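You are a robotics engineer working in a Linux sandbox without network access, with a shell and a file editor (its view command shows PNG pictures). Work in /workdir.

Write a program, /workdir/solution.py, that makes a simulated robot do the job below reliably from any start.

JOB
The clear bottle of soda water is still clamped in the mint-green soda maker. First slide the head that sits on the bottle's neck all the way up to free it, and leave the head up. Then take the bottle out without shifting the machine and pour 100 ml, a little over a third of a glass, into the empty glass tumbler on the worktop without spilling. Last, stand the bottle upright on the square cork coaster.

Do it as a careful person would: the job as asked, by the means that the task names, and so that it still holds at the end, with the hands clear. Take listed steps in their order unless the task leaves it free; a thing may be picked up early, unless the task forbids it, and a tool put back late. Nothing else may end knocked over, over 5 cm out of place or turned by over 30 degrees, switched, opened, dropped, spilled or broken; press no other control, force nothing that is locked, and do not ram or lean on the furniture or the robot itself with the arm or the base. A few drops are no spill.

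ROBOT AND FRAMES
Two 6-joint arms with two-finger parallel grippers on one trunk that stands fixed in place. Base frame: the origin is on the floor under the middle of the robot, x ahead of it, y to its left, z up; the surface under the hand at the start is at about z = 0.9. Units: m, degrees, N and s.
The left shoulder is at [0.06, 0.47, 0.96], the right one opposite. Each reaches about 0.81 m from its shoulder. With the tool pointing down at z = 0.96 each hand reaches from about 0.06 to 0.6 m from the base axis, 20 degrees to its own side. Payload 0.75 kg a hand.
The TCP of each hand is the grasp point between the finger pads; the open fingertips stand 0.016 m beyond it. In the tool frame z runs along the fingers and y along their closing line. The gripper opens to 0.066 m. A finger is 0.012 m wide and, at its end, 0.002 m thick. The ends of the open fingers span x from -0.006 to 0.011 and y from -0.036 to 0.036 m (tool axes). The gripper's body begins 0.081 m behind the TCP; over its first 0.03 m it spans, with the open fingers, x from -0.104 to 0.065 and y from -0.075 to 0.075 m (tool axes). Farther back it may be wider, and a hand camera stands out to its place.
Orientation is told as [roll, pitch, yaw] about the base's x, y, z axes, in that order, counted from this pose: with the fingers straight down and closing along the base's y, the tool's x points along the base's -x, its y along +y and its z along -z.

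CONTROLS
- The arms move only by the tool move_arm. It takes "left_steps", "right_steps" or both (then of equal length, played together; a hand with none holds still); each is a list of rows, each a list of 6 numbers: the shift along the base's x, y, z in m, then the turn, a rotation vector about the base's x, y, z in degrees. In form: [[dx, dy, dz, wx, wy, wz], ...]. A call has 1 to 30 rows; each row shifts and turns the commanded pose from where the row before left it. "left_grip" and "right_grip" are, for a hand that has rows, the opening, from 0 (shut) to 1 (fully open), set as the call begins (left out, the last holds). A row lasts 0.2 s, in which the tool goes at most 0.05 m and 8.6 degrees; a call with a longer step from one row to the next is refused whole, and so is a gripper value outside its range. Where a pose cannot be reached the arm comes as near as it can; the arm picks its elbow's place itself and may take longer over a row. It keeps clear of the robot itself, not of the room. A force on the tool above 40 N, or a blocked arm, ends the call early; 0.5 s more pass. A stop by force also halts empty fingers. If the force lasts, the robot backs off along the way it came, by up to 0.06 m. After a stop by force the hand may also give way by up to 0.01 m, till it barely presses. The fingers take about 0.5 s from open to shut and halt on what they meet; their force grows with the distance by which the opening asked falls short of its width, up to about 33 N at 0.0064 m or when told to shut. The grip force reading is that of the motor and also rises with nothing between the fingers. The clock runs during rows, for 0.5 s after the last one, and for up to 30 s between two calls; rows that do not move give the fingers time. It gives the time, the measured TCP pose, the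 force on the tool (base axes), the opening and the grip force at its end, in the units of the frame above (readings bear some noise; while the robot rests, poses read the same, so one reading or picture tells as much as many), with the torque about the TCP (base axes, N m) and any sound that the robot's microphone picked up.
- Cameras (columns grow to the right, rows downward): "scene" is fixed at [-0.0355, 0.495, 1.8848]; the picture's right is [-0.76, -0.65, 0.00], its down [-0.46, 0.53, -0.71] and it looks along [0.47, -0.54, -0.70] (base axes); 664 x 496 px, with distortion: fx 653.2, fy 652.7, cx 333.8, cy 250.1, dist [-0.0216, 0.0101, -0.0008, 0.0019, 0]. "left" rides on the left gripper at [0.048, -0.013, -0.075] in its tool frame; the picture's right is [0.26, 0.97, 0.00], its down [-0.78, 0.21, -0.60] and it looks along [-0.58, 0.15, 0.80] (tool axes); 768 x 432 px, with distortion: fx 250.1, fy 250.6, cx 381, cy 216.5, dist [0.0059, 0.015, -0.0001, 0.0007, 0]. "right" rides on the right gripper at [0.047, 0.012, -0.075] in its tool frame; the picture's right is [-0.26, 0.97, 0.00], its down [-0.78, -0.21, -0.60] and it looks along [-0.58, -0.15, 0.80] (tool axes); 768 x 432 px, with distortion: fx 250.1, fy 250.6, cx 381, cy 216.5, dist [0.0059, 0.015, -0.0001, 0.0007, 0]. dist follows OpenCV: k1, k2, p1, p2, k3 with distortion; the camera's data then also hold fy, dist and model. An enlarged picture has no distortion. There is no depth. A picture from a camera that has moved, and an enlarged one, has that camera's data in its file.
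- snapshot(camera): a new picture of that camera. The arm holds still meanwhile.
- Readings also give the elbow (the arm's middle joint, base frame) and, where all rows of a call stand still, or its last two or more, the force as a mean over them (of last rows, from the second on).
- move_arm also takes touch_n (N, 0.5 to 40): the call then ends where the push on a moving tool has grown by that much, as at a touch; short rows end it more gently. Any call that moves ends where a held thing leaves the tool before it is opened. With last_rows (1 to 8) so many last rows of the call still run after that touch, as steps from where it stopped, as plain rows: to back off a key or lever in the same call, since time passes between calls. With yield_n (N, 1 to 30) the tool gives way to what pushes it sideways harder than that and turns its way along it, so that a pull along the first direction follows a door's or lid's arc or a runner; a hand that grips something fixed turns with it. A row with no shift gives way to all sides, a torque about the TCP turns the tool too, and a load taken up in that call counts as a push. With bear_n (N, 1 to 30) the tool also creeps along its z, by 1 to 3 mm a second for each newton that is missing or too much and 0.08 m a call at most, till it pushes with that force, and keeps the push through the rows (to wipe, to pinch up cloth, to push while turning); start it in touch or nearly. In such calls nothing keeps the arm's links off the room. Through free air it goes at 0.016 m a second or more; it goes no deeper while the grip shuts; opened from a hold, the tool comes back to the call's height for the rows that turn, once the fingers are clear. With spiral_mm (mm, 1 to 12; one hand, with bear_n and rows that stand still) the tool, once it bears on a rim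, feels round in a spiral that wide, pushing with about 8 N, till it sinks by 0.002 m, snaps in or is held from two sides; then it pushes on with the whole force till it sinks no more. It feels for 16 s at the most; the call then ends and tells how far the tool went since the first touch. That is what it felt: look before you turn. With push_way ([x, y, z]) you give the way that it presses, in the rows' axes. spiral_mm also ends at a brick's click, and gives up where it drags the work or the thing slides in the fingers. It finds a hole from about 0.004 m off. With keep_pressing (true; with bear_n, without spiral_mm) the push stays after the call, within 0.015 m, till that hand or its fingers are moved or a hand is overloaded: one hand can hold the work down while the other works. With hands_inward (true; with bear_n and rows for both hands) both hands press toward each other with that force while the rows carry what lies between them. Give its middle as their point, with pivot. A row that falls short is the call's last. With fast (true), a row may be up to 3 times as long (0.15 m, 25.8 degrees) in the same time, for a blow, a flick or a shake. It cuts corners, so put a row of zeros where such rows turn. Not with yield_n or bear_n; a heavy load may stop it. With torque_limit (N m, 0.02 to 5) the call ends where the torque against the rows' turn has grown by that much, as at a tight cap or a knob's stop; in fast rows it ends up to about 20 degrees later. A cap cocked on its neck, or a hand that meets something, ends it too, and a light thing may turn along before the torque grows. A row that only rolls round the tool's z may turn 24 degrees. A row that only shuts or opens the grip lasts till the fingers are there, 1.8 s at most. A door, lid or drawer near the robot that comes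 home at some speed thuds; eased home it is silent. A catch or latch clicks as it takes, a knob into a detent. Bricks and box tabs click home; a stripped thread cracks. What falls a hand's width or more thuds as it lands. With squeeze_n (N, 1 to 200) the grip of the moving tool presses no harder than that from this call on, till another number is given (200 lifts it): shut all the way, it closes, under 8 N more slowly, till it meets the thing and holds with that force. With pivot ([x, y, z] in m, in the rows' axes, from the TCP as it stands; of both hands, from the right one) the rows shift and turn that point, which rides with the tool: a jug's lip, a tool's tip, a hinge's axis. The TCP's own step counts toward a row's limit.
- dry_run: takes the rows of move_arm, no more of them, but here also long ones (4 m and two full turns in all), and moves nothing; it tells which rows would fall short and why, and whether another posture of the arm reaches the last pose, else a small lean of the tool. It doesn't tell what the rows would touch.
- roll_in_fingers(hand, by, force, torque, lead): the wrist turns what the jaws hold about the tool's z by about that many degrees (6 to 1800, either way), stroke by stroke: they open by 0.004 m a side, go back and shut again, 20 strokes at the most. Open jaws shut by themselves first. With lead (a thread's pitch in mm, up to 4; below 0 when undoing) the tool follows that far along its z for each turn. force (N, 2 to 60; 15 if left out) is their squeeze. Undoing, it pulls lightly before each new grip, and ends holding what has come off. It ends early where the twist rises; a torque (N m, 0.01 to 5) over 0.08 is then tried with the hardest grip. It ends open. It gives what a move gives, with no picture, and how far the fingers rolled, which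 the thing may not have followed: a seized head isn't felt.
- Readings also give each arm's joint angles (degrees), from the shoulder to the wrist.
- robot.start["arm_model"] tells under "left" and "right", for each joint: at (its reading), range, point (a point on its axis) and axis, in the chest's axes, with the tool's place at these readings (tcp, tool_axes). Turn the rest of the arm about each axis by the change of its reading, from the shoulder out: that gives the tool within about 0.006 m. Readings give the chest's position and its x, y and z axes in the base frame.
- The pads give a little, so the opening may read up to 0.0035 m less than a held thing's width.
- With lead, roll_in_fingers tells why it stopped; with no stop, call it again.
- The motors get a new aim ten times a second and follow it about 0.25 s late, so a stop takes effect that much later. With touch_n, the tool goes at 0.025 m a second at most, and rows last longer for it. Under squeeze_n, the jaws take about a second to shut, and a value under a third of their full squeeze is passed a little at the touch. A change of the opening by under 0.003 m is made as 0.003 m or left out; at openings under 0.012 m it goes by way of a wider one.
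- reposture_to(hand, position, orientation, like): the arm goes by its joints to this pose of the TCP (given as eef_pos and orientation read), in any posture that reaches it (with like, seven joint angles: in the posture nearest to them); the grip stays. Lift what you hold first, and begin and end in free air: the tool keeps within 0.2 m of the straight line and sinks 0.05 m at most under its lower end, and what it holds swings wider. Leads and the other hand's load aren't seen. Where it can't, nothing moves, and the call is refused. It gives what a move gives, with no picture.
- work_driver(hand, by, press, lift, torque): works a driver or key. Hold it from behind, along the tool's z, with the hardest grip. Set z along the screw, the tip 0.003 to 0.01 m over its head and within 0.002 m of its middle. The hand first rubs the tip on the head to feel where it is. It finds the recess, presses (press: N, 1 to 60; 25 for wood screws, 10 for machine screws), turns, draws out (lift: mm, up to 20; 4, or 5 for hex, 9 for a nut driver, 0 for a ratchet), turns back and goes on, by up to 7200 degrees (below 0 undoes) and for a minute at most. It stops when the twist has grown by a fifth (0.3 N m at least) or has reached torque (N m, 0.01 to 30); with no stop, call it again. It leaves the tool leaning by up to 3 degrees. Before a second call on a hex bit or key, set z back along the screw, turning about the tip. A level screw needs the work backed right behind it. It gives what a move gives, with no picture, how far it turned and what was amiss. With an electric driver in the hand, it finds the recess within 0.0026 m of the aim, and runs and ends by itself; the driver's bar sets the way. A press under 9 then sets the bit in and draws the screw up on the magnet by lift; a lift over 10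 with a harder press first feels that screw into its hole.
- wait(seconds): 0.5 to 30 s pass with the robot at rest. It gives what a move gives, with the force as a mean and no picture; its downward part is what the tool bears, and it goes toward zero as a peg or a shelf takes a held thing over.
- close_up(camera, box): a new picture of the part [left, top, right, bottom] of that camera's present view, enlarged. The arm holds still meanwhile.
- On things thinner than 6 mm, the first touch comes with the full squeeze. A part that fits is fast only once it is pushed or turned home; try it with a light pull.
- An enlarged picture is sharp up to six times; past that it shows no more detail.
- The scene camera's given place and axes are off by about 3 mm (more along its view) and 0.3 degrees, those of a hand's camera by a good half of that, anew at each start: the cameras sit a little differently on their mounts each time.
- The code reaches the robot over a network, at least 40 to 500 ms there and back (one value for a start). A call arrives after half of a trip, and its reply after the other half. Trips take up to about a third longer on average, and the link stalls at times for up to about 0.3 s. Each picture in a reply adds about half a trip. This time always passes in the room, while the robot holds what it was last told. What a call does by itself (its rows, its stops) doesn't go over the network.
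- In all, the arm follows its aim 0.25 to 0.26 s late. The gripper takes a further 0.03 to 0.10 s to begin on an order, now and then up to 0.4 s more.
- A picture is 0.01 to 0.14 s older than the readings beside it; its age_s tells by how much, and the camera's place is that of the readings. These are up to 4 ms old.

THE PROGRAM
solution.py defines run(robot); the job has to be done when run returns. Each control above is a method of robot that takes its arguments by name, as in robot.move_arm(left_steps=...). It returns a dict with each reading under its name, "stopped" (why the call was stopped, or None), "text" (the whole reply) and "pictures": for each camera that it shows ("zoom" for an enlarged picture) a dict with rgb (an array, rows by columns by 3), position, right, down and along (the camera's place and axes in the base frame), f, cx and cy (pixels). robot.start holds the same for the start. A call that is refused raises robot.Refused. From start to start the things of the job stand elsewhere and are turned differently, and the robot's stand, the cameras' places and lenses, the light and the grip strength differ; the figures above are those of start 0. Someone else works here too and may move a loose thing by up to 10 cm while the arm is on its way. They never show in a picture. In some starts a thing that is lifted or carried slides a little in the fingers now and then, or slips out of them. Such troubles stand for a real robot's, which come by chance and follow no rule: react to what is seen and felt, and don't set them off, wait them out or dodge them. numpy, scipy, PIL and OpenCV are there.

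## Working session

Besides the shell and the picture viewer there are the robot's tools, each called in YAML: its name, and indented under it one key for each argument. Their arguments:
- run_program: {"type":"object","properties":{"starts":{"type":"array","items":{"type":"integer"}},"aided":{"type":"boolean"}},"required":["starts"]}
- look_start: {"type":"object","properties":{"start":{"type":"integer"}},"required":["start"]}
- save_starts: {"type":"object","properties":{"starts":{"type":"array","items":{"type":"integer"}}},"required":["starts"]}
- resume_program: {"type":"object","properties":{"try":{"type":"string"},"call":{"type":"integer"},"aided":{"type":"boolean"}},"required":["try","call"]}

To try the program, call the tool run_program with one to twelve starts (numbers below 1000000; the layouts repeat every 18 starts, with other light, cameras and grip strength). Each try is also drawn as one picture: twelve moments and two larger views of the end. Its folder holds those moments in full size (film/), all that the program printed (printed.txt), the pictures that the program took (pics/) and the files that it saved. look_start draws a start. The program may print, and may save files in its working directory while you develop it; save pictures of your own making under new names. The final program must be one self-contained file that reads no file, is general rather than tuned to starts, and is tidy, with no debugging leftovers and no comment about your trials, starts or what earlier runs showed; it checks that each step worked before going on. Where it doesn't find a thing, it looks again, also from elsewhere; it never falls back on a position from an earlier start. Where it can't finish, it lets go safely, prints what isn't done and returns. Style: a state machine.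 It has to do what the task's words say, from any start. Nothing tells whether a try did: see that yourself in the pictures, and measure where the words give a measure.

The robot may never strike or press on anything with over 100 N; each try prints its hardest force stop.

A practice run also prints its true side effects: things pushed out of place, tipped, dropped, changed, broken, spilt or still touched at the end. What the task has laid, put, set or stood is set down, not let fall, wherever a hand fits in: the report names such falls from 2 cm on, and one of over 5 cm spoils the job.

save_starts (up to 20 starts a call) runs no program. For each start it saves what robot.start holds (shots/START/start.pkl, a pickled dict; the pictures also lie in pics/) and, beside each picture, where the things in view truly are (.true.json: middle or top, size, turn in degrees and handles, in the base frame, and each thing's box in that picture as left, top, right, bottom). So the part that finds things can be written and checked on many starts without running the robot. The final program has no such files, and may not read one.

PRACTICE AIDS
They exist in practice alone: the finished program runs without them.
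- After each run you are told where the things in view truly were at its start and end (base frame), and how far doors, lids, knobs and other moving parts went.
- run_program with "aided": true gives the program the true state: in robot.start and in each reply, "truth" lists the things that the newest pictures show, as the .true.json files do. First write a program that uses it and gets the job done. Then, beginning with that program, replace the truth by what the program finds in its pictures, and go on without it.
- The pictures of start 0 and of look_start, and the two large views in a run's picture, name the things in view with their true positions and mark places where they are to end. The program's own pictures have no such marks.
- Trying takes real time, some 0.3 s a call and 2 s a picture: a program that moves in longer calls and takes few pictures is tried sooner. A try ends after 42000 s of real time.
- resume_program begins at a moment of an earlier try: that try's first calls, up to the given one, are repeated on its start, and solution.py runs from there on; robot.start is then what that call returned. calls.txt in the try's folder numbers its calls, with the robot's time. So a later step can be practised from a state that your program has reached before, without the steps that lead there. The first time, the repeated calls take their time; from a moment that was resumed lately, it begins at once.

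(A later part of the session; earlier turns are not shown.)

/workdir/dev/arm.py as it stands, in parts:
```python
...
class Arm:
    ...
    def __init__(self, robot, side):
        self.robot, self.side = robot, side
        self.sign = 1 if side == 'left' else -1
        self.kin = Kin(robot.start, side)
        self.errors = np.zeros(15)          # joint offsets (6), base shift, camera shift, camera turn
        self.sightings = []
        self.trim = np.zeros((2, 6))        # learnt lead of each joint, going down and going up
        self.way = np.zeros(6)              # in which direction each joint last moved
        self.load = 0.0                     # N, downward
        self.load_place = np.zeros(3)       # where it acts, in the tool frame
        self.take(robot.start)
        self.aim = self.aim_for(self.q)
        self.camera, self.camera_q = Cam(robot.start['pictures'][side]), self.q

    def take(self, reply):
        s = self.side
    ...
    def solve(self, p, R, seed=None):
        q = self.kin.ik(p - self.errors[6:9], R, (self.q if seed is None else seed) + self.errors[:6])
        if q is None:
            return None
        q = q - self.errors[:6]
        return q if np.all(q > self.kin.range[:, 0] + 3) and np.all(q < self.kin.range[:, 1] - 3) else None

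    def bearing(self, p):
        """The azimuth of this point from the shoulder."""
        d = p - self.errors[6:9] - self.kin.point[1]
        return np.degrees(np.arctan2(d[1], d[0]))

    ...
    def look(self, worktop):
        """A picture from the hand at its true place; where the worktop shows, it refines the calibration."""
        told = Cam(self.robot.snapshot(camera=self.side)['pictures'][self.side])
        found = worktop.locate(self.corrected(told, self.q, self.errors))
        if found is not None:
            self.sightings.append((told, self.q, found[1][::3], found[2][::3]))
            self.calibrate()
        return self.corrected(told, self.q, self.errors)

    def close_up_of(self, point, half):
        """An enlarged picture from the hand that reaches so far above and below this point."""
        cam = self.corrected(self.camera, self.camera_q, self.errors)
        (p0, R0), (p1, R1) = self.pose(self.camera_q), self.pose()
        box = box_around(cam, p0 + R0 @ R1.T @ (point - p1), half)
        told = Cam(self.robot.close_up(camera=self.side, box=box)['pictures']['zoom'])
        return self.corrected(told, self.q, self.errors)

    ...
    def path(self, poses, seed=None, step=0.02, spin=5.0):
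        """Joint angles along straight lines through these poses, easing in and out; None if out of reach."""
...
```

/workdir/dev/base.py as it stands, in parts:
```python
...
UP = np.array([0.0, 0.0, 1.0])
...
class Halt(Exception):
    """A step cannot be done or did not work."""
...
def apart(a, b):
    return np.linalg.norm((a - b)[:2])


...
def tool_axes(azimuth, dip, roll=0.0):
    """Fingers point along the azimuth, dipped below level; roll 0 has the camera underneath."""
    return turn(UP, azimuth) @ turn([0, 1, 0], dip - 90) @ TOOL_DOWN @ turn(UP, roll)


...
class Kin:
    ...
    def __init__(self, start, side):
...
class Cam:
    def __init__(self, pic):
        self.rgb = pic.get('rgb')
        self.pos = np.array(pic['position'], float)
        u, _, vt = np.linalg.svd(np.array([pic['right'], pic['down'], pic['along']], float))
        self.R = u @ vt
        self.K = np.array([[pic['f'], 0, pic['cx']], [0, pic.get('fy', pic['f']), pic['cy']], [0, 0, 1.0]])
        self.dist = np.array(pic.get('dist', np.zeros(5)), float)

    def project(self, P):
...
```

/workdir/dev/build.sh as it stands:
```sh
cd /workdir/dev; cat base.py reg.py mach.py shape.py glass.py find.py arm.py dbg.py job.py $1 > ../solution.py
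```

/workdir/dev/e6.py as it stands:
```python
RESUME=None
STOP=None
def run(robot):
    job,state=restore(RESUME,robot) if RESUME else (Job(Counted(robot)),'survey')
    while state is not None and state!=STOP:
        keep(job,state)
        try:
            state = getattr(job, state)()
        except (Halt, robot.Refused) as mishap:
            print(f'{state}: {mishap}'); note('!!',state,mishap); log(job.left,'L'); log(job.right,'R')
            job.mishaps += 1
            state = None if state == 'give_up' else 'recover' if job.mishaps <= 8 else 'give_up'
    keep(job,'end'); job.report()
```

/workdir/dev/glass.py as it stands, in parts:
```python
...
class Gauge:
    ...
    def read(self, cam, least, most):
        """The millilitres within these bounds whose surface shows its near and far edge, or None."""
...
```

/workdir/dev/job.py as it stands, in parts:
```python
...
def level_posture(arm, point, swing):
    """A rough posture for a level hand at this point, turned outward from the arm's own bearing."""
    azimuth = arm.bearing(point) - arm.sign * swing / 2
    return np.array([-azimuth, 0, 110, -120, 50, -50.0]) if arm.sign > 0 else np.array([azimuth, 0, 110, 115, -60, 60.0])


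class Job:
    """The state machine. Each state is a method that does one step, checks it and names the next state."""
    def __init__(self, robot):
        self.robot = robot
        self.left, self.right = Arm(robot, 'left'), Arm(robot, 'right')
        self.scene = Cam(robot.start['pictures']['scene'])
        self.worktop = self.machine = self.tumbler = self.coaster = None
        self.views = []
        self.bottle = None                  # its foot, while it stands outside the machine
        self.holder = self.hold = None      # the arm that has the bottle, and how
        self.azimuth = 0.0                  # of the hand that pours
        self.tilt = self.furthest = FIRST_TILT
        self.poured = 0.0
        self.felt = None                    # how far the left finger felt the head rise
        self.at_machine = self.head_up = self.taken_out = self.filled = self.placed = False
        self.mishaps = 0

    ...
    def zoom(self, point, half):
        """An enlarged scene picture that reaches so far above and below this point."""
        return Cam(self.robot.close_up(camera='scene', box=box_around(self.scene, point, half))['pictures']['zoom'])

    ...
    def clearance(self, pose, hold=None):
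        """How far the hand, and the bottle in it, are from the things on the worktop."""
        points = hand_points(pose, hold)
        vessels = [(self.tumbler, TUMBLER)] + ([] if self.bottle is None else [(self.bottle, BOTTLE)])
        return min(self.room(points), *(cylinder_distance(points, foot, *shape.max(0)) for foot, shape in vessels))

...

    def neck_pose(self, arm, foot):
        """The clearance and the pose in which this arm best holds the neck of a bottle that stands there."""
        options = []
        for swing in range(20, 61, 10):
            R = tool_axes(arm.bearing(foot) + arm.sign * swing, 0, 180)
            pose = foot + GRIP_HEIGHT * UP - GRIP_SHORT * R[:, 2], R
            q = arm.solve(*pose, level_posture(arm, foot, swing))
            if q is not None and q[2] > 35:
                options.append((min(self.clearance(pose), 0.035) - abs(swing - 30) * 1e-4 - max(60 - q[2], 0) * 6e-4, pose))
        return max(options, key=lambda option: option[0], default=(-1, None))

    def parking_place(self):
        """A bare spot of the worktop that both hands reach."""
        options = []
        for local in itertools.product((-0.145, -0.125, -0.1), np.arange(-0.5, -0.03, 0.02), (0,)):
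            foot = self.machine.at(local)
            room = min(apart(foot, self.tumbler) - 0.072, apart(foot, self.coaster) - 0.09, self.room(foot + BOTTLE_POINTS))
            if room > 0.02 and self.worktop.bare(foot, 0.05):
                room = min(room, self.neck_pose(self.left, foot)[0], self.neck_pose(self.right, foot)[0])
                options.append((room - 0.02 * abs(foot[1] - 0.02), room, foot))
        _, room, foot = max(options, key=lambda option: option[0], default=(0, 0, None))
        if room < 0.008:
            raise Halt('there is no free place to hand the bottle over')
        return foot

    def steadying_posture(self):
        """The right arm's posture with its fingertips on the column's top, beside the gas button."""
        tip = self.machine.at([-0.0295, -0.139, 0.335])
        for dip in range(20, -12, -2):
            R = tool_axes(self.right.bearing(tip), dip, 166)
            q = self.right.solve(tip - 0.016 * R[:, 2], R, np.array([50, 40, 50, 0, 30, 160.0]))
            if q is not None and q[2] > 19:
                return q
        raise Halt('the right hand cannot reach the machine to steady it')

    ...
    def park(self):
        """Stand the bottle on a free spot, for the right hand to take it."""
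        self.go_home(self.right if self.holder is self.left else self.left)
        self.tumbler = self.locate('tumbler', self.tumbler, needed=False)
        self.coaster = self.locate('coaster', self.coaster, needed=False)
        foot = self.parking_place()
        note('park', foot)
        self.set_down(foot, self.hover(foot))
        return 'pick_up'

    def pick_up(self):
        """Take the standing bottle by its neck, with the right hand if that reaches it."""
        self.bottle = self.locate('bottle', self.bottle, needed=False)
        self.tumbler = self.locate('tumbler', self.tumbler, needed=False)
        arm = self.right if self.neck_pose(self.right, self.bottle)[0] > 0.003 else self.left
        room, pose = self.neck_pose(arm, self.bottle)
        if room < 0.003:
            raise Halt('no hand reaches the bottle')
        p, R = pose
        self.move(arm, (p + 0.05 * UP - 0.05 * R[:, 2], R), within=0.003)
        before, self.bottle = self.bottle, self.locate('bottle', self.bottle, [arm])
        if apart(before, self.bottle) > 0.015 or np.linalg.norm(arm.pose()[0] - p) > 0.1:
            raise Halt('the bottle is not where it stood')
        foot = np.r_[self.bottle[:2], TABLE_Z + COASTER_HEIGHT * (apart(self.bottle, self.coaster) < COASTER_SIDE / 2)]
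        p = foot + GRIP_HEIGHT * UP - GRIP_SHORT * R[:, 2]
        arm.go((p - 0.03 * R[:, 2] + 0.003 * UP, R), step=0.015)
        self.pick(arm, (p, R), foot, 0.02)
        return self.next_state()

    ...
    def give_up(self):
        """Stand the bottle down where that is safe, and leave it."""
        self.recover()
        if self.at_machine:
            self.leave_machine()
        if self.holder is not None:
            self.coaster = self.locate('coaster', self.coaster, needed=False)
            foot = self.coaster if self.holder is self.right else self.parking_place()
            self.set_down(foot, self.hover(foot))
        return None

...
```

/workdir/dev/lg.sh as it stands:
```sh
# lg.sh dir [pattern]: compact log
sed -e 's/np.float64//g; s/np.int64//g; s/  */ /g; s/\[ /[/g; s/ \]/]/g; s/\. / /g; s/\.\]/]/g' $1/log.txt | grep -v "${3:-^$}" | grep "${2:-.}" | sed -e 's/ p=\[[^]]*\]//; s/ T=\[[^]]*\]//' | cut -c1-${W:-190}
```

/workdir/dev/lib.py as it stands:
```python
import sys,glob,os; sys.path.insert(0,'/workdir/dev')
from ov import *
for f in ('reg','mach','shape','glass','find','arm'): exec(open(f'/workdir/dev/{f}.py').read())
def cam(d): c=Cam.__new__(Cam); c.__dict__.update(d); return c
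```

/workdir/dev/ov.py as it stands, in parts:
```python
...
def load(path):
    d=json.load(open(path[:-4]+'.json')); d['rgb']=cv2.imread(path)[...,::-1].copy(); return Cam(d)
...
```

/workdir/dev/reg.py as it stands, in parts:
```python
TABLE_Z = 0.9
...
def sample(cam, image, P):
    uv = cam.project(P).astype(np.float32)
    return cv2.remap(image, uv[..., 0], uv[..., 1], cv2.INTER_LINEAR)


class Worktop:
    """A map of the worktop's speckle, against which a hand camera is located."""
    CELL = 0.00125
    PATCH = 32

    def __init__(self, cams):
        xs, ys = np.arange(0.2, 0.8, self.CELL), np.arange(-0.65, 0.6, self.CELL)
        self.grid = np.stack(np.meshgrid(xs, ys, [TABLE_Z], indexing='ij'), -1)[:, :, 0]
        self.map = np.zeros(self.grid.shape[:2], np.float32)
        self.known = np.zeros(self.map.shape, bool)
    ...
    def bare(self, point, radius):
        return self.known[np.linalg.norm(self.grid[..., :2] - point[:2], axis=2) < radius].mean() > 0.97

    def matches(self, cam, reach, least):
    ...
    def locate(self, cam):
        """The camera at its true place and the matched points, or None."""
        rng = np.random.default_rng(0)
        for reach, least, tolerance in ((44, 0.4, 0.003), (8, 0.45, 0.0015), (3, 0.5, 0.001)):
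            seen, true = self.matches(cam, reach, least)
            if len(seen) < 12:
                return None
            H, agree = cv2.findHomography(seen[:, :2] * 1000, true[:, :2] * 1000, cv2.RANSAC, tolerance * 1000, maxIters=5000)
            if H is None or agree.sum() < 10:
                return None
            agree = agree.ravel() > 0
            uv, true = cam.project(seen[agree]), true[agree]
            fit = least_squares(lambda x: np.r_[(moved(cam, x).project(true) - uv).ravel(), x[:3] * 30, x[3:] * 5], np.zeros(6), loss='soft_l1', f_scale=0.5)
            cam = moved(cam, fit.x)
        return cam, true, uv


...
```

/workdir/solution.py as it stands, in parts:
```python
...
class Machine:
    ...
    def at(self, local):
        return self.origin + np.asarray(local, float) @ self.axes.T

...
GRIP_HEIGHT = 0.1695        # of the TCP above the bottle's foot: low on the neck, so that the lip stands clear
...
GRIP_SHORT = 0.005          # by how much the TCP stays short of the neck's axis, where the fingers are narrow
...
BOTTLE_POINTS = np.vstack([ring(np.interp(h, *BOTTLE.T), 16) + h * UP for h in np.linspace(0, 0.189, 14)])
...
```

```bash
cd /workdir; cat dev/w2.py | head -20; cat > dev/x3.py <<'E'
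src=open('/workdir/dev/w2.py').read().split("if __name__")[0]; exec(src)
def shifts(cs):
    c0=cs[0]; P=c0.pos+c0.R[2]*0.28; out=[]
    for c in cs[1:]:
        a,b=[cv2.GaussianBlur(x.rgb.mean(2).astype(np.float32),(0,0),1.5) for x in (c0,c)]
        h=a.shape[0]//2; w=a.shape[1]
        (dx,dy),r=cv2.phaseCorrelate(a[h:],b[h:],cv2.createHanningWindow((w,a.shape[0]-h),cv2.CV_32F))
        e=c.project(P)-c0.project(P)
        out.append('%.1f,%.1f(%.1f,%.1f)'%(dx,dy,*e))
    return ' '.join(out)
cs=[load(f'runs/027_start5/pics/{n}_zoom.png') for n in (129,132,134,136,138,141,143)]
print(shifts(cs)); print([c.pos.round(4) for c in cs])
cv2.imwrite('w1.png',np.hstack([c.rgb[:,170:500] for c in (cs[0],cs[1],cs[3],cs[-1])])[...,::-1])
E
python3 dev/x3.py
```

```text
exec(open('/workdir/dev/lib.py').read())
import pickle,re
def note(*a): pass
def pourpics(d):
    g=sorted(glob.glob(d+'/gauge_*.pkl'))[-1]; n,v,T=pickle.load(open(g,'rb'))
    G=Gauge.__new__(Gauge); G.__dict__.update(v)
    cs=[]
    for f in sorted(glob.glob(d+'/pics/*zoom*.png')):
        c=load(f)
        if np.linalg.norm(c.pos-T)<0.45 and np.linalg.norm(c.pos-T)>0.25: cs.append(c)
    ref=max(cs,key=lambda c:sum(np.linalg.norm(c.pos-k.pos)<0.003 for k in cs))
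    return G,[c for c in cs if np.linalg.norm(c.pos-ref.pos)<0.003]
if __name__=='__main__':
  rows=[]
  for d in sys.argv[1:]:
    G,cs=pourpics(d)
    ml=float(re.findall(r'at rest ([0-9.]+)',open(d+'/log.txt').read())[-1]); i=np.abs(volume(G.LEVELS)-ml).argmin()
    im=cs[-1].rgb.copy()
    for p in G.surfaces[i].reshape(-1,2)[::6]: cv2.circle(im,tuple(int(round(v)) for v in p),1,(255,0,0),-1)
    x0=int(G.outline[...,0].mean()); im=im[:,max(x0-150,0):x0+150]
0.3,0.6(-1.2,0.9) -0.4,0.8(-1.9,1.1) -0.4,0.8(-2.9,0.7) -0.4,0.8(-3.1,0.9) -0.4,1.0(-3.3,0.6) -0.3,0.9(-3.4,0.7)
[array([0.1772, 0.1644, 1.0786]), array([0.1771, 0.1641, 1.0788]), array([0.177 , 0.1639, 1.0788]), array([0.1767, 0.1636, 1.0787]), array([0.1767, 0.1635, 1.0787]), array([0.1766, 0.1634, 1.0786]), array([0.1766, 0.1633, 1.0786])]
```

View /workdir/w1.png

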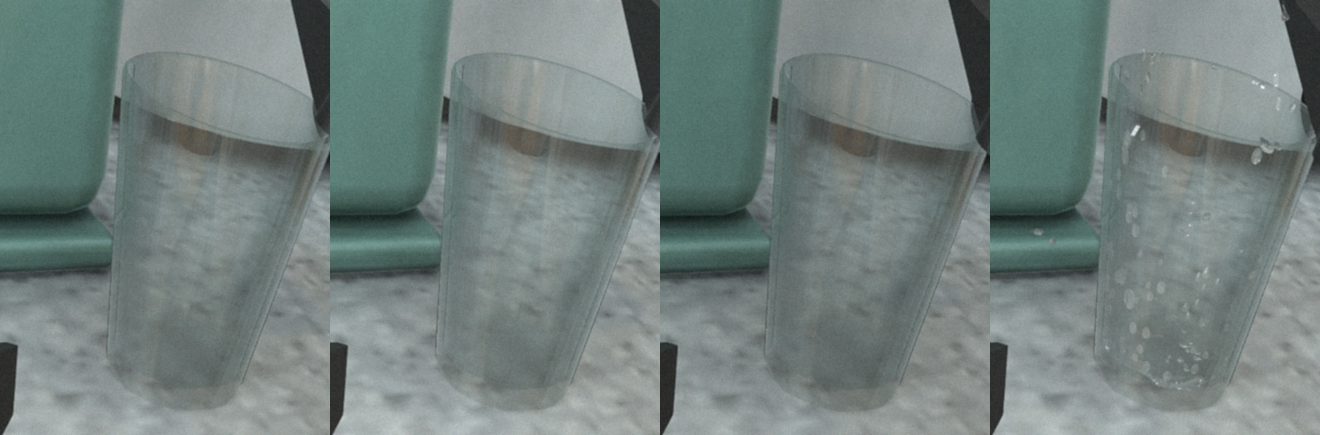

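```bash
cd /workdir; W=175 sh dev/lg.sh runs/027_start17 | sed -n '/== take_out/,/== park/p' | sed 's/head=[^B]*//; s/ q=\[[^]]*\]//; s/ rot=\[[^]]*\]//' | grep -v '^travel\|^L:\|^R:\|^machine' | head -120 | cut -c1-120
```

```text
== take_out call 44 wall 216
at neck: t=127.1 err=[1 2.2 -1.5] gap=0.066 F=[-0 -2 7] B=[0.512, 0.165, 1.01] tilt=0
shut: t=129.2 err=[0.8 2.3 -0.4] gap=0.0362 F=[0 -0 6] B=[0.512, 0.166, 1.011] tilt=1
at neck: t=136.3 err=[-0.4 -0.8 3.1] gap=0.066 F=[5 -5 -6] B=[0.512, 0.166, 1.01] tilt=0
shut: t=138.6 err=[-0.5 -0.1 4.7] gap=0.0308 F=[6 -7 -1] B=[0.512, 0.163, 1.011] tilt=1
at neck: t=141.2 err=[0.1 0.1 0.9] gap=0.0658 F=[1 1 6] B=[0.512, 0.162, 1.01] tilt=0
shut: t=143.3 err=[-0.4 -0.3 -0.6] gap=0.0338 F=[-1 2 4] B=[0.512, 0.163, 1.011] tilt=1
lift: t=145.9 gap=0.031 F=[2 -2 -14] B=[0.512, 0.162, 1.029] tilt=1
slide [13.3 2.1 2.5] 0.47 [17.8 -0.6 0.3] 0.0338 0.031 0.0045241248634160635
touch: t=148.8 err=[0.8 -0.4 0.5] gap=0.031 F=[-0 0 4] B=[0.514, 0.165, 1.011] tilt=1
open: t=152.3 err=[1.1 0.9 -1.2] gap=0.0659 F=[0 -0 4] B=[0.515, 0.164, 1.01] tilt=0
at neck: t=155.4 err=[0.2 -0.7 0.1] gap=0.0659 F=[1 -1 -10] B=[0.515, 0.164, 1.01] tilt=0
shut: t=157.5 err=[-0.1 -1 0.5] gap=0.0347 F=[3 -3 -3] B=[0.514, 0.163, 1.011] tilt=0
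lift: t=159.8 gap=0.033 F=[2 -2 -13] B=[0.513, 0.161, 1.031] tilt=0
slide [15.5 2.2 9.7] 0.42 [19 -0.9 -0.2] 0.0347 0.033 0.0034854708202783045
touch: t=162.8 err=[-1.2 -0.1 1.9] gap=0.033 F=[2 1 4] B=[0.512, 0.162, 1.013] tilt=0
open: t=166.1 err=[-0.3 0.1 -1.2] gap=0.066 F=[-5 6 2] B=[0.512, 0.162, 1.01] tilt=0
at neck: t=168.2 err=[0.6 0.9 0] gap=0.066 F=[2 -1 6] B=[0.512, 0.162, 1.01] tilt=0
shut: t=170.3 err=[0.4 0.6 0.3] gap=0.0358 F=[-2 3 5] B=[0.512, 0.164, 1.011] tilt=1
at neck: t=172.9 err=[0.9 -0.6 -0.2] gap=0.0658 F=[-0 -1 -10] B=[0.512, 0.162, 1.01] tilt=0
shut: t=175.0 err=[0.7 -0.7 2.2] gap=0.0322 F=[2 -4 -3] B=[0.512, 0.164, 1.011] tilt=0
at neck: t=182.0 err=[0.5 -0.2 -0.8] gap=0.066 F=[0 -1 -10] B=[0.512, 0.164, 1.01] tilt=0
shut: t=184.1 err=[0.7 -0.6 0.5] gap=0.0338 F=[2 -3 -4] B=[0.512, 0.164, 1.011] tilt=0
lift: t=186.4 gap=0.0308 F=[1 -2 -14] B=[0.513, 0.163, 1.029] tilt=1
slide [12.6 1.3 2.3] 0.51 [17.2 -0.4 -0.9] 0.0338 0.0308 0.004607898321044027
touch: t=189.4 err=[-0.2 0.5 -0.8] gap=0.0308 F=[1 -1 4] B=[0.513, 0.164, 1.011] tilt=1
open: t=192.8 err=[-0.1 0.1 -2.4] gap=0.0658 F=[-1 1 5] B=[0.514, 0.164, 1.01] tilt=0
at neck: t=198.2 err=[0.2 0.8 -1.2] gap=0.0658 F=[8 -10 -5] B=[0.514, 0.164, 1.01] tilt=0
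shut: t=200.3 err=[0.1 0.9 -0.3] gap=0.0356 F=[9 -8 -1] B=[0.514, 0.164, 1.011] tilt=0
at neck: t=205.1 err=[0 -0.5 0] gap=0.0656 F=[9 -10 -1] B=[0.514, 0.164, 1.01] tilt=0
shut: t=207.2 err=[-0.5 0.6 0.7] gap=0.0334 F=[9 -10 -0] B=[0.514, 0.164, 1.011] tilt=0
lift: t=209.5 gap=0.0307 F=[1 -2 -13] B=[0.515, 0.166, 1.011] tilt=1
slide [1.8 -1.2 0.7] 0.37 [17.5 0.5 0.7] 0.0334 0.0307 0.01566884716635191
touch: t=211.4 err=[-1.2 1 5.9] gap=0.0307 F=[-0 -2 7] B=[0.515, 0.165, 1.011] tilt=0
open: t=214.8 err=[-0.1 1.8 -1.2] gap=0.0658 F=[1 0 5] B=[0.515, 0.165, 1.01] tilt=0
!! take_out the bottle keeps sliding in the fingers
== recover call 114 wall 432
== take_out call 118 wall 446
at neck: t=237.1 err=[0.5 0.1 -0.1] gap=0.0658 F=[10 -9 -5] B=[0.515, 0.165, 1.01] tilt=0
shut: t=239.2 err=[0.1 0.1 -0] gap=0.0353 F=[8 -9 -1] B=[0.515, 0.165, 1.011] tilt=0
lift: t=241.6 gap=0.0284 F=[1 -1 -11] B=[0.513, 0.164, 1.011] tilt=0
slide [2.8 1 -7.5] 0.26 [19.5 0 -0] 0.0353 0.0284 0.01674746230242109
touch: t=244.3 err=[-1.4 -0 11.2] gap=0.0284 F=[0 -3 6] B=[0.513, 0.164, 1.011] tilt=0
open: t=247.7 err=[-0.4 1.1 1] gap=0.066 F=[-0 -0 5] B=[0.514, 0.164, 1.01] tilt=0
at neck: t=249.9 err=[-0.1 0.1 -0.9] gap=0.066 F=[1 -2 5] B=[0.514, 0.164, 1.01] tilt=0
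shut: t=252.0 err=[0 -0.2 -2.1] gap=0.0367 F=[-1 1 5] B=[0.514, 0.164, 1.011] tilt=0
at neck: t=256.8 err=[0.7 0.3 0.7] gap=0.0658 F=[3 -3 -7] B=[0.514, 0.164, 1.01] tilt=0
shut: t=258.9 err=[0.6 0.7 1.5] gap=0.0337 F=[3 -3 -2] B=[0.514, 0.165, 1.011] tilt=0
lift: t=261.2 gap=0.0311 F=[1 -3 -13] B=[0.513, 0.165, 1.029] tilt=1
slide [12.9 1.4 4.1] 0.43 [17.1 0.8 -0.3] 0.0337 0.0311 0.004220958997971152
touch: t=264.3 err=[0.5 0.1 -0.2] gap=0.0311 F=[1 -1 4] B=[0.515, 0.165, 1.011] tilt=0
open: t=267.7 err=[0.3 -0.5 -2.2] gap=0.066 F=[-2 1 3] B=[0.515, 0.165, 1.01] tilt=0
at neck: t=270.9 err=[-0.6 -0.7 0.4] gap=0.066 F=[0 -1 -8] B=[0.515, 0.165, 1.01] tilt=0
shut: t=273.0 err=[-0.7 -0.6 2.9] gap=0.0334 F=[1 0 -1] B=[0.515, 0.163, 1.011] tilt=0
!! take_out the left arm was stopped: stopped in row 8 (left hand): the held thing left the tool; the commanded pose is 
== recover call 150 wall 537
== take_out call 156 wall 555
at neck: t=304.6 err=[2 2.3 -0.6] gap=0.0659 F=[-8 10 1] B=[0.512, 0.168, 1.01] tilt=0
shut: t=306.7 err=[2.6 1.7 -0] gap=0.036 F=[-7 9 1] B=[0.512, 0.167, 1.011] tilt=0
at neck: t=312.7 err=[0.3 0.1 -0.6] gap=0.066 F=[-9 10 1] B=[0.512, 0.167, 1.01] tilt=0
shut: t=314.8 err=[0.6 0.2 0.4] gap=0.0343 F=[-6 7 2] B=[0.511, 0.166, 1.011] tilt=1
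lift: t=317.1 gap=0.0305 F=[1 -2 -14] B=[0.511, 0.162, 1.031] tilt=1
slide [12.2 1.7 1.7] 0.53 [17 0.3 -0.5] 0.0343 0.0305 0.0047875782372857854
touch: t=320.1 err=[1 0.1 0] gap=0.0305 F=[1 -1 5] B=[0.512, 0.164, 1.011] tilt=0
open: t=323.5 err=[1.1 0.6 -2.4] gap=0.066 F=[-3 2 3] B=[0.513, 0.164, 1.01] tilt=0
at neck: t=328.9 err=[0.1 0 -1.9] gap=0.066 F=[-2 0 5] B=[0.513, 0.164, 1.01] tilt=0
shut: t=331.0 err=[0.1 -0.7 -2] gap=0.0368 F=[-1 1 5] B=[0.513, 0.164, 1.01] tilt=0
at neck: t=338.3 err=[0.3 0.9 -3.2] gap=0.0658 F=[2 -1 7] B=[0.513, 0.164, 1.01] tilt=0
shut: t=340.4 err=[-0.4 -0.3 -3.3] gap=0.037 F=[-1 1 5] B=[0.513, 0.164, 1.011] tilt=0
at neck: t=343.0 err=[0.3 1 -0.6] gap=0.0659 F=[-1 -2 -9] B=[0.512, 0.164, 1.01] tilt=0
shut: t=345.1 err=[0.3 0.7 0.8] gap=0.0337 F=[1 -4 -4] B=[0.513, 0.165, 1.011] tilt=0
lift: t=347.4 gap=0.031 F=[-0 -2 -14] B=[0.514, 0.164, 1.029] tilt=1
slide [13.5 1.2 2.7] 0.56 [17.6 0.7 -0.1] 0.0337 0.031 0.004067677976650291
touch: t=350.4 err=[-0.3 0.8 0.1] gap=0.031 F=[-2 1 5] B=[0.513, 0.166, 1.011] tilt=1
open: t=353.9 err=[-1.2 0.6 -2.6] gap=0.0659 F=[0 -2 5] B=[0.514, 0.165, 1.01] tilt=0
at neck: t=358.1 err=[0.5 -0.2 0.2] gap=0.0659 F=[0 1 -9] B=[0.514, 0.165, 1.01] tilt=0
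shut: t=360.6 err=[-0.3 -0.8 1.6] gap=0.0338 F=[2 -2 -4] B=[0.514, 0.163, 1.011] tilt=0
lift: t=362.9 gap=0.0322 F=[1 -2 -14] B=[0.516, 0.161, 1.031] tilt=3
slide [14.7 1.8 4.7] 0.38 [17.9 -0.7 0] 0.0338 0.0322 0.0031984441272748052
touch: t=366.1 err=[-1.3 0.7 8.5] gap=0.0322 F=[-2 4 8] B=[0.515, 0.161, 1.02] tilt=3
open: t=369.5 err=[-0.6 -0.2 -0.2] gap=0.066 F=[0 1 5] B=[0.508, 0.17, 1.015] tilt=10
at neck: t=370.4 err=[0.2 0.3 0] gap=0.066 F=[-1 -2 5] B=[0.508, 0.17, 1.015] tilt=10
shut: t=372.5 err=[1 2.8 -0.2] gap=0.0406 F=[-1 2 4] B=[0.506, 0.167, 1.016] tilt=10
at neck: t=376.4 err=[-0 0.1 0.2] gap=0.0656 F=[2 -2 -9] B=[0.508, 0.17, 1.015] tilt=10
shut: t=378.6 err=[-0.6 0.2 3.7] gap=0.0322 F=[1 0 -3] B=[0.505, 0.165, 1.017] tilt=9
at neck: t=385.6 err=[-0.5 -1.4 -0.6] gap=0.066 F=[-7 8 1] B=[0.507, 0.17, 1.015] tilt=9
shut: t=387.7 err=[0.5 -0.6 1.1] gap=0.0322 F=[-6 8 1] B=[0.504, 0.166, 1.015] tilt=9
lift: t=390.0 gap=0.027 F=[1 -3 -14] B=[0.501, 0.164, 1.031] tilt=6
slide [4.8 1.7 -9.2] 0.3 [9.7 -0.5 -0.6] 0.0322 0.027 0.004964649250738917
touch: t=393.1 err=[-0.6 -0.2 6.4] gap=0.027 F=[1 -1 7] B=[0.501, 0.166, 1.019] tilt=5
open: t=396.5 err=[0.4 1.1 -1.3] gap=0.066 F=[-1 0 4] B=[0.511, 0.163, 1.01] tilt=0
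!! take_out the bottle keeps sliding in the fingers
== recover call 228 wall 754
== take_out call 232 wall 767
at neck: t=418.5 err=[0.7 1.2 1.1] gap=0.066 F=[12 -11 -5] B=[0.511, 0.163, 1.01] tilt=0
shut: t=420.6 err=[-0.5 1.1 1.9] gap=0.0342 F=[10 -10 -1] B=[0.511, 0.166, 1.011] tilt=0
!! take_out the left arm was stopped: stopped in row 8 (left hand): the held thing left the tool; the commanded pose is 
== recover call 242 wall 797
== take_out call 248 wall 814
at neck: t=451.0 err=[3 3.5 2.5] gap=0.0659 F=[0 -2 -11] B=[0.512, 0.166, 1.01] tilt=0
shut: t=453.1 err=[3.6 4.1 3.9] gap=0.0328 F=[3 -4 -2] B=[0.512, 0.169, 1.011] tilt=0
at neck: t=456.8 err=[0.4 0.6 -0.6] gap=0.0656 F=[1 -0 8] B=[0.512, 0.169, 1.01] tilt=0
shut: t=458.9 err=[-0.3 0.5 -1] gap=0.0352 F=[-0 3 5] B=[0.511, 0.167, 1.011] tilt=1
lift: t=461.2 gap=0.0299 F=[2 -1 -10] B=[0.512, 0.166, 1.026] tilt=3
slide [12.4 1.9 -5.4] 0.49 [18.5 0.2 0.4] 0.0352 0.0299 0.006022832823160348
touch: t=464.2 err=[-0.4 0.2 5.4] gap=0.0299 F=[0 -1 8] B=[0.511, 0.167, 1.015] tilt=3
open: t=467.6 err=[1 1.8 -3.3] gap=0.0659 F=[1 -2 5] B=[0.514, 0.167, 1.01] tilt=0
at neck: t=471.8 err=[0.2 0.4 0.2] gap=0.0659 F=[-4 5 2] B=[0.514, 0.167, 1.01] tilt=0
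shut: t=474.1 err=[1.9 2.2 0.8] gap=0.036 F=[-3 2 2] B=[0.515, 0.166, 1.011] tilt=0
at neck: t=477.8 err=[-0.5 0.3 0] gap=0.066 F=[-1 -0 -10] B=[0.515, 0.167, 1.01] tilt=0
shut: t=479.9 err=[-0.1 1.2 1.8] gap=0.0324 F=[2 -2 -4] B=[0.514, 0.165, 1.011] tilt=1
at neck: t=487.0 err=[-0.1 -0.9 2.4] gap=0.066 F=[11 -12 -4] B=[0.514, 0.166, 1.01] tilt=0
shut: t=489.1 err=[-0.4 -0.5 3.1] gap=0.0319 F=[9 -9 -1] B=[0.514, 0.164, 1.011] tilt=1
lift: t=491.4 gap=0.0319 F=[2 -1 -14] B=[0.515, 0.162, 1.035] tilt=1
out: t=494.9 gap=0.0313 F=[9 -13 -6] B=[0.385, 0.195, 1.036] tilt=2
== park call 286 wall 917
```

```bash
cd /workdir; W=190 sh dev/lg.sh runs/027_start4 | sed -n '/== pick_up/,$p' | sed 's/head=[^B]*//; s/ q=\[[^]]*\]//' | grep -v '^change\|^outline\|^free\|^tilt [0-9]' | cut -c1-150; for d in runs/027_start{2,3,4,5,9,12,15,17,24,28}; do echo $d $(grep '^upright' $d/log.txt | tail -1 | sed 's/.*gap=/gap=/; s/F=.*tilt/tilt/; s/ T=.*//') $(grep '^hover' $d/log.txt | tail -1 | sed 's/.*gap=/gap=/; s/F=.*B=/B=/;s/ T=.*//')  $(grep '^open' $d/log.txt | tail -1 | sed 's/.*B=/B=/;s/ T=.*//') $(grep '^locate' $d/log.txt | tail -2 | sed 's/\].*/]/' | tr -s ' '); done
```

```text
== pick_up call 71 wall 354
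locate bottle 1 [0.3716 0.0144 0.9] 0.74 [2.5 -4.6 0]
locate tumbler 1 [0.4706 -0.0972 0.9] 0.79 [0 0 0]
travel right 0 0 0.02 105
locate bottle 2 [0.3716 0.0158 0.9] 0.87 [-0 1.4 0]
at neck: t=178.1 err=[-0.8 0.4 -1.3] rot=[0.3 0.2 0.2] gap=0.0658 F=[4 14 -5] B=[0.369, 0.022, 0.994] tilt=0
shut: t=180.5 err=[0.1 -0.8 0.3] rot=[0.4 0.3 0] gap=0.0372 F=[4 11 -2] B=[0.368, 0.022, 0.995] tilt=0
at neck: t=187.4 err=[0.3 0 1.4] rot=[0.1 -0 0] gap=0.066 F=[3 9 -5] B=[0.368, 0.022, 0.994] tilt=0
shut: t=189.4 err=[0.3 -0.6 0.8] rot=[0 0.2 -0] gap=0.0329 F=[4 8 -1] B=[0.368, 0.023, 0.995] tilt=0
at neck: t=192.0 err=[0.1 0.2 -0.7] rot=[0 0.1 0.1] gap=0.0659 F=[1 2 6] B=[0.368, 0.022, 0.994] tilt=0
shut: t=194.1 err=[0.3 0.4 -1.8] rot=[0 -0 0.1] gap=0.0359 F=[-0 1 5] B=[0.368, 0.023, 0.995] tilt=0
lift: t=196.4 gap=0.0359 F=[-1 2 -13] B=[0.368, 0.024, 1.016] tilt=0
== aim call 95 wall 448
locate tumbler 1 [0.4706 -0.0972 0.9] 0.72 [0 0 0]
azimuths [(0.025, 0), (0.024, -10), (0.023, -20)]
travel right 0 0.06 0.02 98
beside: t=202.2 err=[-0.8 1.2 -2.8] rot=[0.1 0.4 -0.3] gap=0.0359 F=[-10 -10 -3] B=[0.463, -0.191, 1.011] tilt=1
travel left 0 0 0.02 116
watch -35 [77 13 116 -116 47 -46]
locate tumbler 2 [0.4709 -0.0966 0.9] 0.83 [0.4 0.6 0]
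== pour call 100 wall 478
tilted: t=214.4 err=[0.4 -1.5 -1.6] rot=[1.3 0.7 -0.3] gap=0.0348 F=[-7 -12 -1] B=[0.466, -0.183, 1.012] tilt=66
gauge [-3.8 2.1 3.4] 0.54
at rest 94.1: t=251.5 gap=0.0347 F=[-0 -2 -1] B=[0.467, -0.187, 1.035] tilt=85
upright: t=259.2 gap=0.0346 F=[10 14 -6] B=[0.464, -0.188, 1.013] tilt=5
== stand call 130 wall 2508
travel left 0 0 0.02 117
locate coaster 1 [0.4474 -0.2259 0.905] 0.52 [-1.5 1.5 0]
slide [16.8 4.4 3.6] 0.36 [18.3 0.2 4.6] 0.0359 0.0346 0.0015755713580440159
travel right 0 0 0.02 121
hover: t=266.1 gap=0.0346 F=[7 13 -6] B=[0.442, -0.211, 1.014] tilt=5
locate coaster 1 [0.4464 -0.226 0.905] 0.52 [-1.7 0.7 0]
touch: t=268.5 err=[-0 -1.9 5] rot=[0.4 -0.8 -0.1] gap=0.0346 F=[1 1 8] B=[0.443, -0.213, 1.002] tilt=5
open: t=271.9 err=[0.7 -2.2 -1.1] rot=[0.2 -0.3 -0.4] gap=0.0656 F=[-0 -1 5] B=[0.445, -0.204, 0.999] tilt=0
travel right 0 0 0.02 116
== check call 140 wall 2557
locate bottle 2 [0.449 -0.2156 0.905] 0.88 [1.7 10.7 0]
locate coaster 2 [0.4494 -0.2293 0.905] 0.83 [2.1 -3 0]
== end call 144 wall 2568
runs/027_start2 gap=0.0326 tilt=2 gap=0.0326 B=[0.389, -0.266, 1.015] tilt=2 B=[0.39, -0.265, 0.999] tilt=0 locate bottle 2 [ 0.3917 -0.2738 0.905 ] locate coaster 2 [ 0.3904 -0.2781 0.905 ]
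runs/027_start3 gap=0.0343 tilt=1 gap=0.0343 B=[0.465, -0.093, 1.018] tilt=1 B=[0.466, -0.095, 0.999] tilt=0 locate coaster 2 [ 0.4518 -0.0932 0.905 ] locate coaster 3 [ 0.4478 -0.0912 0.905 ]
runs/027_start4 gap=0.0346 tilt=5 gap=0.0346 B=[0.442, -0.211, 1.014] tilt=5 B=[0.445, -0.204, 0.999] tilt=0 locate bottle 2 [ 0.449 -0.2156 0.905 ] locate coaster 2 [ 0.4494 -0.2293 0.905 ]
runs/027_start5 gap=0.0326 tilt=1 gap=0.0326 B=[0.356, -0.204, 1.016] tilt=1 B=[0.357, -0.204, 0.999] tilt=0 locate bottle 2 [ 0.3621 -0.2006 0.905 ] locate coaster 2 [ 0.361 -0.2066 0.905 ]
runs/027_start9 gap=0.0341 tilt=1 gap=0.0341 B=[0.403, -0.313, 1.018] tilt=2 B=[0.404, -0.309, 0.999] tilt=0 locate bottle 2 [ 0.4021 -0.3049 0.905 ] locate coaster 2 [ 0.3998 -0.3111 0.905 ]
runs/027_start12 gap=0.0335 tilt=2 gap=0.0335 B=[0.398, -0.369, 1.017] tilt=1 B=[0.399, -0.368, 0.999] tilt=0 locate coaster 2 [ 0.38 -0.3685 0.905 ] locate coaster 3 [ 0.4026 -0.3569 0.905 ]
runs/027_start15 gap=0.0332 tilt=1 gap=0.0332 B=[0.408, -0.192, 1.018] tilt=0 B=[0.411, -0.192, 0.999] tilt=0 locate bottle 2 [ 0.4085 -0.1889 0.905 ] locate coaster 2 [ 0.4032 -0.1981 0.905 ]
runs/027_start17 gap=0.0328 tilt=2 gap=0.0328 B=[0.383, -0.311, 1.015] tilt=1 B=[0.384, -0.311, 0.999] tilt=0 locate bottle 2 [ 0.3853 -0.3151 0.905 ] locate coaster 2 [ 0.3803 -0.3242 0.905 ]
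runs/027_start24 gap=0.0345 tilt=1 gap=0.0345 B=[0.486, -0.13, 1.02] tilt=1 B=[0.484, -0.129, 0.999] tilt=0 locate bottle 2 [ 0.4837 -0.1215 0.905 ] locate coaster 2 [ 0.4814 -0.1323 0.905 ]
runs/027_start28 gap=0.0316 tilt=5 gap=0.0305 B=[0.48, -0.126, 1.005] tilt=1 B=[0.483, -0.128, 0.999] tilt=0 locate bottle 2 [ 0.4837 -0.1357 0.905 ] locate coaster 2 [ 0.4788 -0.1275 0.905 ]
```

```bash
cd /workdir; cp dev/job.py dev/job_027.py; python3 - <<'E'
import re
def sub(f,a,b,n=1):
    s=open('dev/'+f).read(); assert s.count(a)>=1,(f,a); assert n==0 or s.count(a)==n,(f,a,s.count(a)); open('dev/'+f,'w').write(s.replace(a,b))
# colour cast
sub('base.py',"""    def __init__(self, pic):
        self.rgb = pic.get('rgb')
""","""    def __init__(self, pic, cast=1.0):
        self.rgb = np.minimum(pic['rgb'] / cast, 255).round().astype(np.uint8)
""")
sub('reg.py',"""class Worktop:
""","""def colour_cast(pic):
    \"\"\"The colour in which this camera shows the grey worktop.\"\"\"
    spots = np.stack(np.meshgrid(np.arange(0.36, 0.7, 0.01), np.arange(-0.65, 0.65, 0.01), [TABLE_Z]), -1)[:, :, 0]
    rgb = sample(Cam(pic), pic['rgb'], spots).reshape(-1, 3).astype(float)
    rgb = rgb[(rgb.mean(1) > 80) & (rgb.max(1) < 250)]
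    return np.median(rgb / rgb.mean(1, keepdims=True), axis=0) if len(rgb) > 200 else np.ones(3)


class Worktop:
""")
sub('reg.py',"""        rng = np.random.default_rng(0)
""","")
sub('reg.py',"""        return self.known[np.linalg.norm(self.grid[..., :2] - point[:2], axis=2) < radius].mean() > 0.97
""","""        \"\"\"What share of this circle shows the plain worktop.\"\"\"
        return self.known[np.linalg.norm(self.grid[..., :2] - point[:2], axis=2) < radius].mean()
""")
sub('arm.py',"""        self.camera, self.camera_q = Cam(robot.start['pictures'][side]), self.q
""","""        self.camera, self.camera_q = Cam(robot.start['pictures'][side]), self.q
        self.cast = colour_cast(robot.start['pictures'][side])
""")
sub('arm.py',"['pictures'][self.side])\n        found","['pictures'][self.side], self.cast)\n        found")
sub('arm.py',"box=box)['pictures']['zoom'])","box=box)['pictures']['zoom'], self.cast)")
sub('job.py',"""        self.scene = Cam(robot.start['pictures']['scene'])
""","""        self.cast = colour_cast(robot.start['pictures']['scene'])
        self.scene = Cam(robot.start['pictures']['scene'], self.cast)
""")
sub('job.py',"half))['pictures']['zoom'])","half))['pictures']['zoom'], self.cast)")
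sub('job.py',"['pictures']['scene'])\n        self.machine =","['pictures']['scene'], self.cast)\n        self.machine =")
# parking
s=open('dev/job.py').read()
a=s.index("    def neck_pose("); b=s.index("    def steadying_posture(")
s=s[:a]+'''    def neck_pose(self, arm, foot):
        """How well, and in which pose, this arm best holds the neck of a bottle that stands there; None if it cannot."""
        options = []
        for swing in range(20, 61, 10):
            R = tool_axes(arm.bearing(foot) + arm.sign * swing, 0, 180)
            pose = foot + GRIP_HEIGHT * UP - GRIP_SHORT * R[:, 2], R
            q = arm.solve(*pose, level_posture(arm, foot, swing))
            if q is not None and q[2] > 35 and self.clearance(pose) > 0.006:
                options.append((min(self.clearance(pose), 0.025) - abs(swing - 30) * 1e-4 - max(72 - q[2], 0) * 1e-3, pose))
        return max(options, key=lambda option: option[0], default=(-1, None))

    def parking_place(self, arms):
        """A bare spot of the worktop that these arms reach with ease."""
        options = []
        for local in itertools.product((-0.145, -0.125, -0.1), np.arange(-0.5, 0, 0.015), (0,)):
            foot = self.machine.at(local)
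            room = min(apart(foot, self.tumbler) - 0.072, apart(foot, self.coaster) - 0.09, self.room(foot + BOTTLE_POINTS))
            bare = self.worktop.bare(foot, 0.05)
            if room > 0.012 and bare > 0.8:
                ease = sum(self.neck_pose(arm, foot)[0] for arm in arms)
                options.append((ease + min(room, 0.03) + 0.1 * (bare - 1) - 0.02 * abs(foot[1]), foot))
        merit, foot = max(options, key=lambda option: option[0], default=(-1, None))
        if merit < -0.5:
            raise Halt('there is no free place to stand the bottle')
        return foot

'''+s[b:]
open('dev/job.py','w').write(s)
sub('job.py',"""        foot = self.parking_place()
""","""        foot = self.parking_place((self.left, self.right))
""")
sub('job.py',"""else self.parking_place()
""","""else self.parking_place([self.left])
""")
sub('job.py',"""        arm = self.right if self.neck_pose(self.right, self.bottle)[0] > 0.003 else self.left
        room, pose = self.neck_pose(arm, self.bottle)
        if room < 0.003:
""","""        arm = self.right if self.neck_pose(self.right, self.bottle)[1] is not None else self.left
        _, pose = self.neck_pose(arm, self.bottle)
        if pose is None:
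""")
E
sh dev/build.sh e6.py
cat > dev/x4.py <<'E'
import sys; sys.path.insert(0,'/workdir')
import solution as S, json, pickle
from solution import *
class Rb: Refused=KeyError
for s in range(18):
    rb=Rb(); rb.start=pickle.load(open(f'/workdir/shots/{s}/start.pkl','rb'))
    T={t['name']:t for t in json.load(open(f'/workdir/shots/{s}/pics/000_scene.true.json'))['things']}
    J=Job(rb); J.machine=Machine(*T['soda bottle']['centre'][:2],0,0.055)
    J.tumbler,J.coaster=np.r_[T['tumbler']['centre'][:2],.9],np.r_[T['cork coaster']['centre'][:2],.905]
    J.worktop=Worktop([J.scene]); b=J.worktop.known.copy()
    foot=J.parking_place((J.left,J.right)); out=[]
    for a in (J.left,J.right):
        m,pose=J.neck_pose(a,foot); out.append((round(J.clearance(pose),3),round(a.solve(*pose,level_posture(a,foot,30))[2])))
    print(s,J.machine.origin[:2],J.tumbler[:2],J.coaster[:2],'park',foot[:2].round(3),'room %.3f %.3f bare %.2f'%(apart(foot,J.tumbler)-.072,apart(foot,J.coaster)-.09,J.worktop.bare(foot,.05)),out)
E
python3 dev/x4.py | sed 's/np.float64//g'
```

```text
0 [0.511 0.165] [ 0.472 -0.082] [ 0.47  -0.357] park [ 0.366 -0.005] room 0.059 0.277 bare 1.00 [((0.134), 105), ((0.116), 107)]
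1 [0.511 0.265] [0.343 0.12 ] [ 0.454 -0.231] park [ 0.366 -0.01 ] room 0.060 0.148 bare 1.00 [((0.03), 104), ((0.099), 108)]
2 [0.511 0.265] [0.428 0.03 ] [ 0.389 -0.271] park [ 0.366 -0.055] room 0.033 0.127 bare 1.00 [((0.069), 94), ((0.14), 116)]
3 [0.561 0.265] [0.494 0.017] [ 0.467 -0.098] park [0.416 0.095] room 0.038 0.110 bare 1.00 [((0.146), 116), ((0.088), 76)]
4 [0.511 0.165] [ 0.467 -0.088] [ 0.447 -0.219] park [ 0.366 -0.005] room 0.059 0.139 bare 1.00 [((0.134), 105), ((0.11), 107)]
5 [0.511 0.165] [0.38  0.014] [ 0.355 -0.21 ] park [0.366 0.115] room 0.030 0.235 bare 1.00 [((0.098), 126), ((0.03), 78)]
6 [0.561 0.265] [0.431 0.015] [ 0.486 -0.134] park [0.416 0.125] room 0.039 0.178 bare 1.00 [((0.095), 120), ((0.028), 74)]
7 [0.561 0.265] [ 0.517 -0.046] [ 0.476 -0.201] park [0.416 0.005] room 0.041 0.125 bare 1.00 [((0.142), 99), ((0.123), 97)]
8 [0.561 0.165] [ 0.421 -0.05 ] [ 0.425 -0.249] park [0.416 0.055] room 0.033 0.214 bare 1.00 [((0.092), 109), ((0.031), 86)]
9 [0.511 0.165] [ 0.367 -0.123] [ 0.401 -0.316] park [ 0.366 -0.005] room 0.046 0.223 bare 1.00 [((0.108), 105), ((0.03), 107)]
10 [0.561 0.265] [0.441 0.06 ] [ 0.484 -0.124] park [ 0.416 -0.04 ] room 0.031 0.018 bare 1.00 [((0.043), 90), ((0.109), 106)]
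11 [0.561 0.265] [0.394 0.063] [ 0.467 -0.153] park [ 0.416 -0.04 ] room 0.033 0.034 bare 1.00 [((0.03), 81), ((0.072), 106)]
12 [0.511 0.165] [ 0.463 -0.104] [ 0.399 -0.374] park [ 0.366 -0.005] room 0.067 0.280 bare 1.00 [((0.134), 105), ((0.105), 107)]
13 [0.511 0.165] [ 0.419 -0.113] [ 0.427 -0.368] park [ 0.366 -0.005] room 0.048 0.278 bare 1.00 [((0.134), 105), ((0.064), 107)]
14 [0.561 0.215] [0.412 0.068] [ 0.451 -0.21 ] park [ 0.416 -0.045] room 0.041 0.079 bare 1.00 [((0.03), 89), ((0.09), 107)]
15 [0.561 0.165] [ 0.401 -0.006] [ 0.407 -0.194] park [0.436 0.145] room 0.083 0.250 bare 0.98 [((0.081), 120), ((0.023), 63)]
16 [0.561 0.165] [0.443 0.007] [ 0.513 -0.292] park [ 0.416 -0.095] room 0.034 0.130 bare 1.00 [((0.041), 76), ((0.106), 116)]
17 [0.511 0.165] [ 0.444 -0.067] [ 0.385 -0.319] park [0.366 0.01 ] room 0.038 0.240 bare 1.00 [((0.137), 108), ((0.088), 104)]
```

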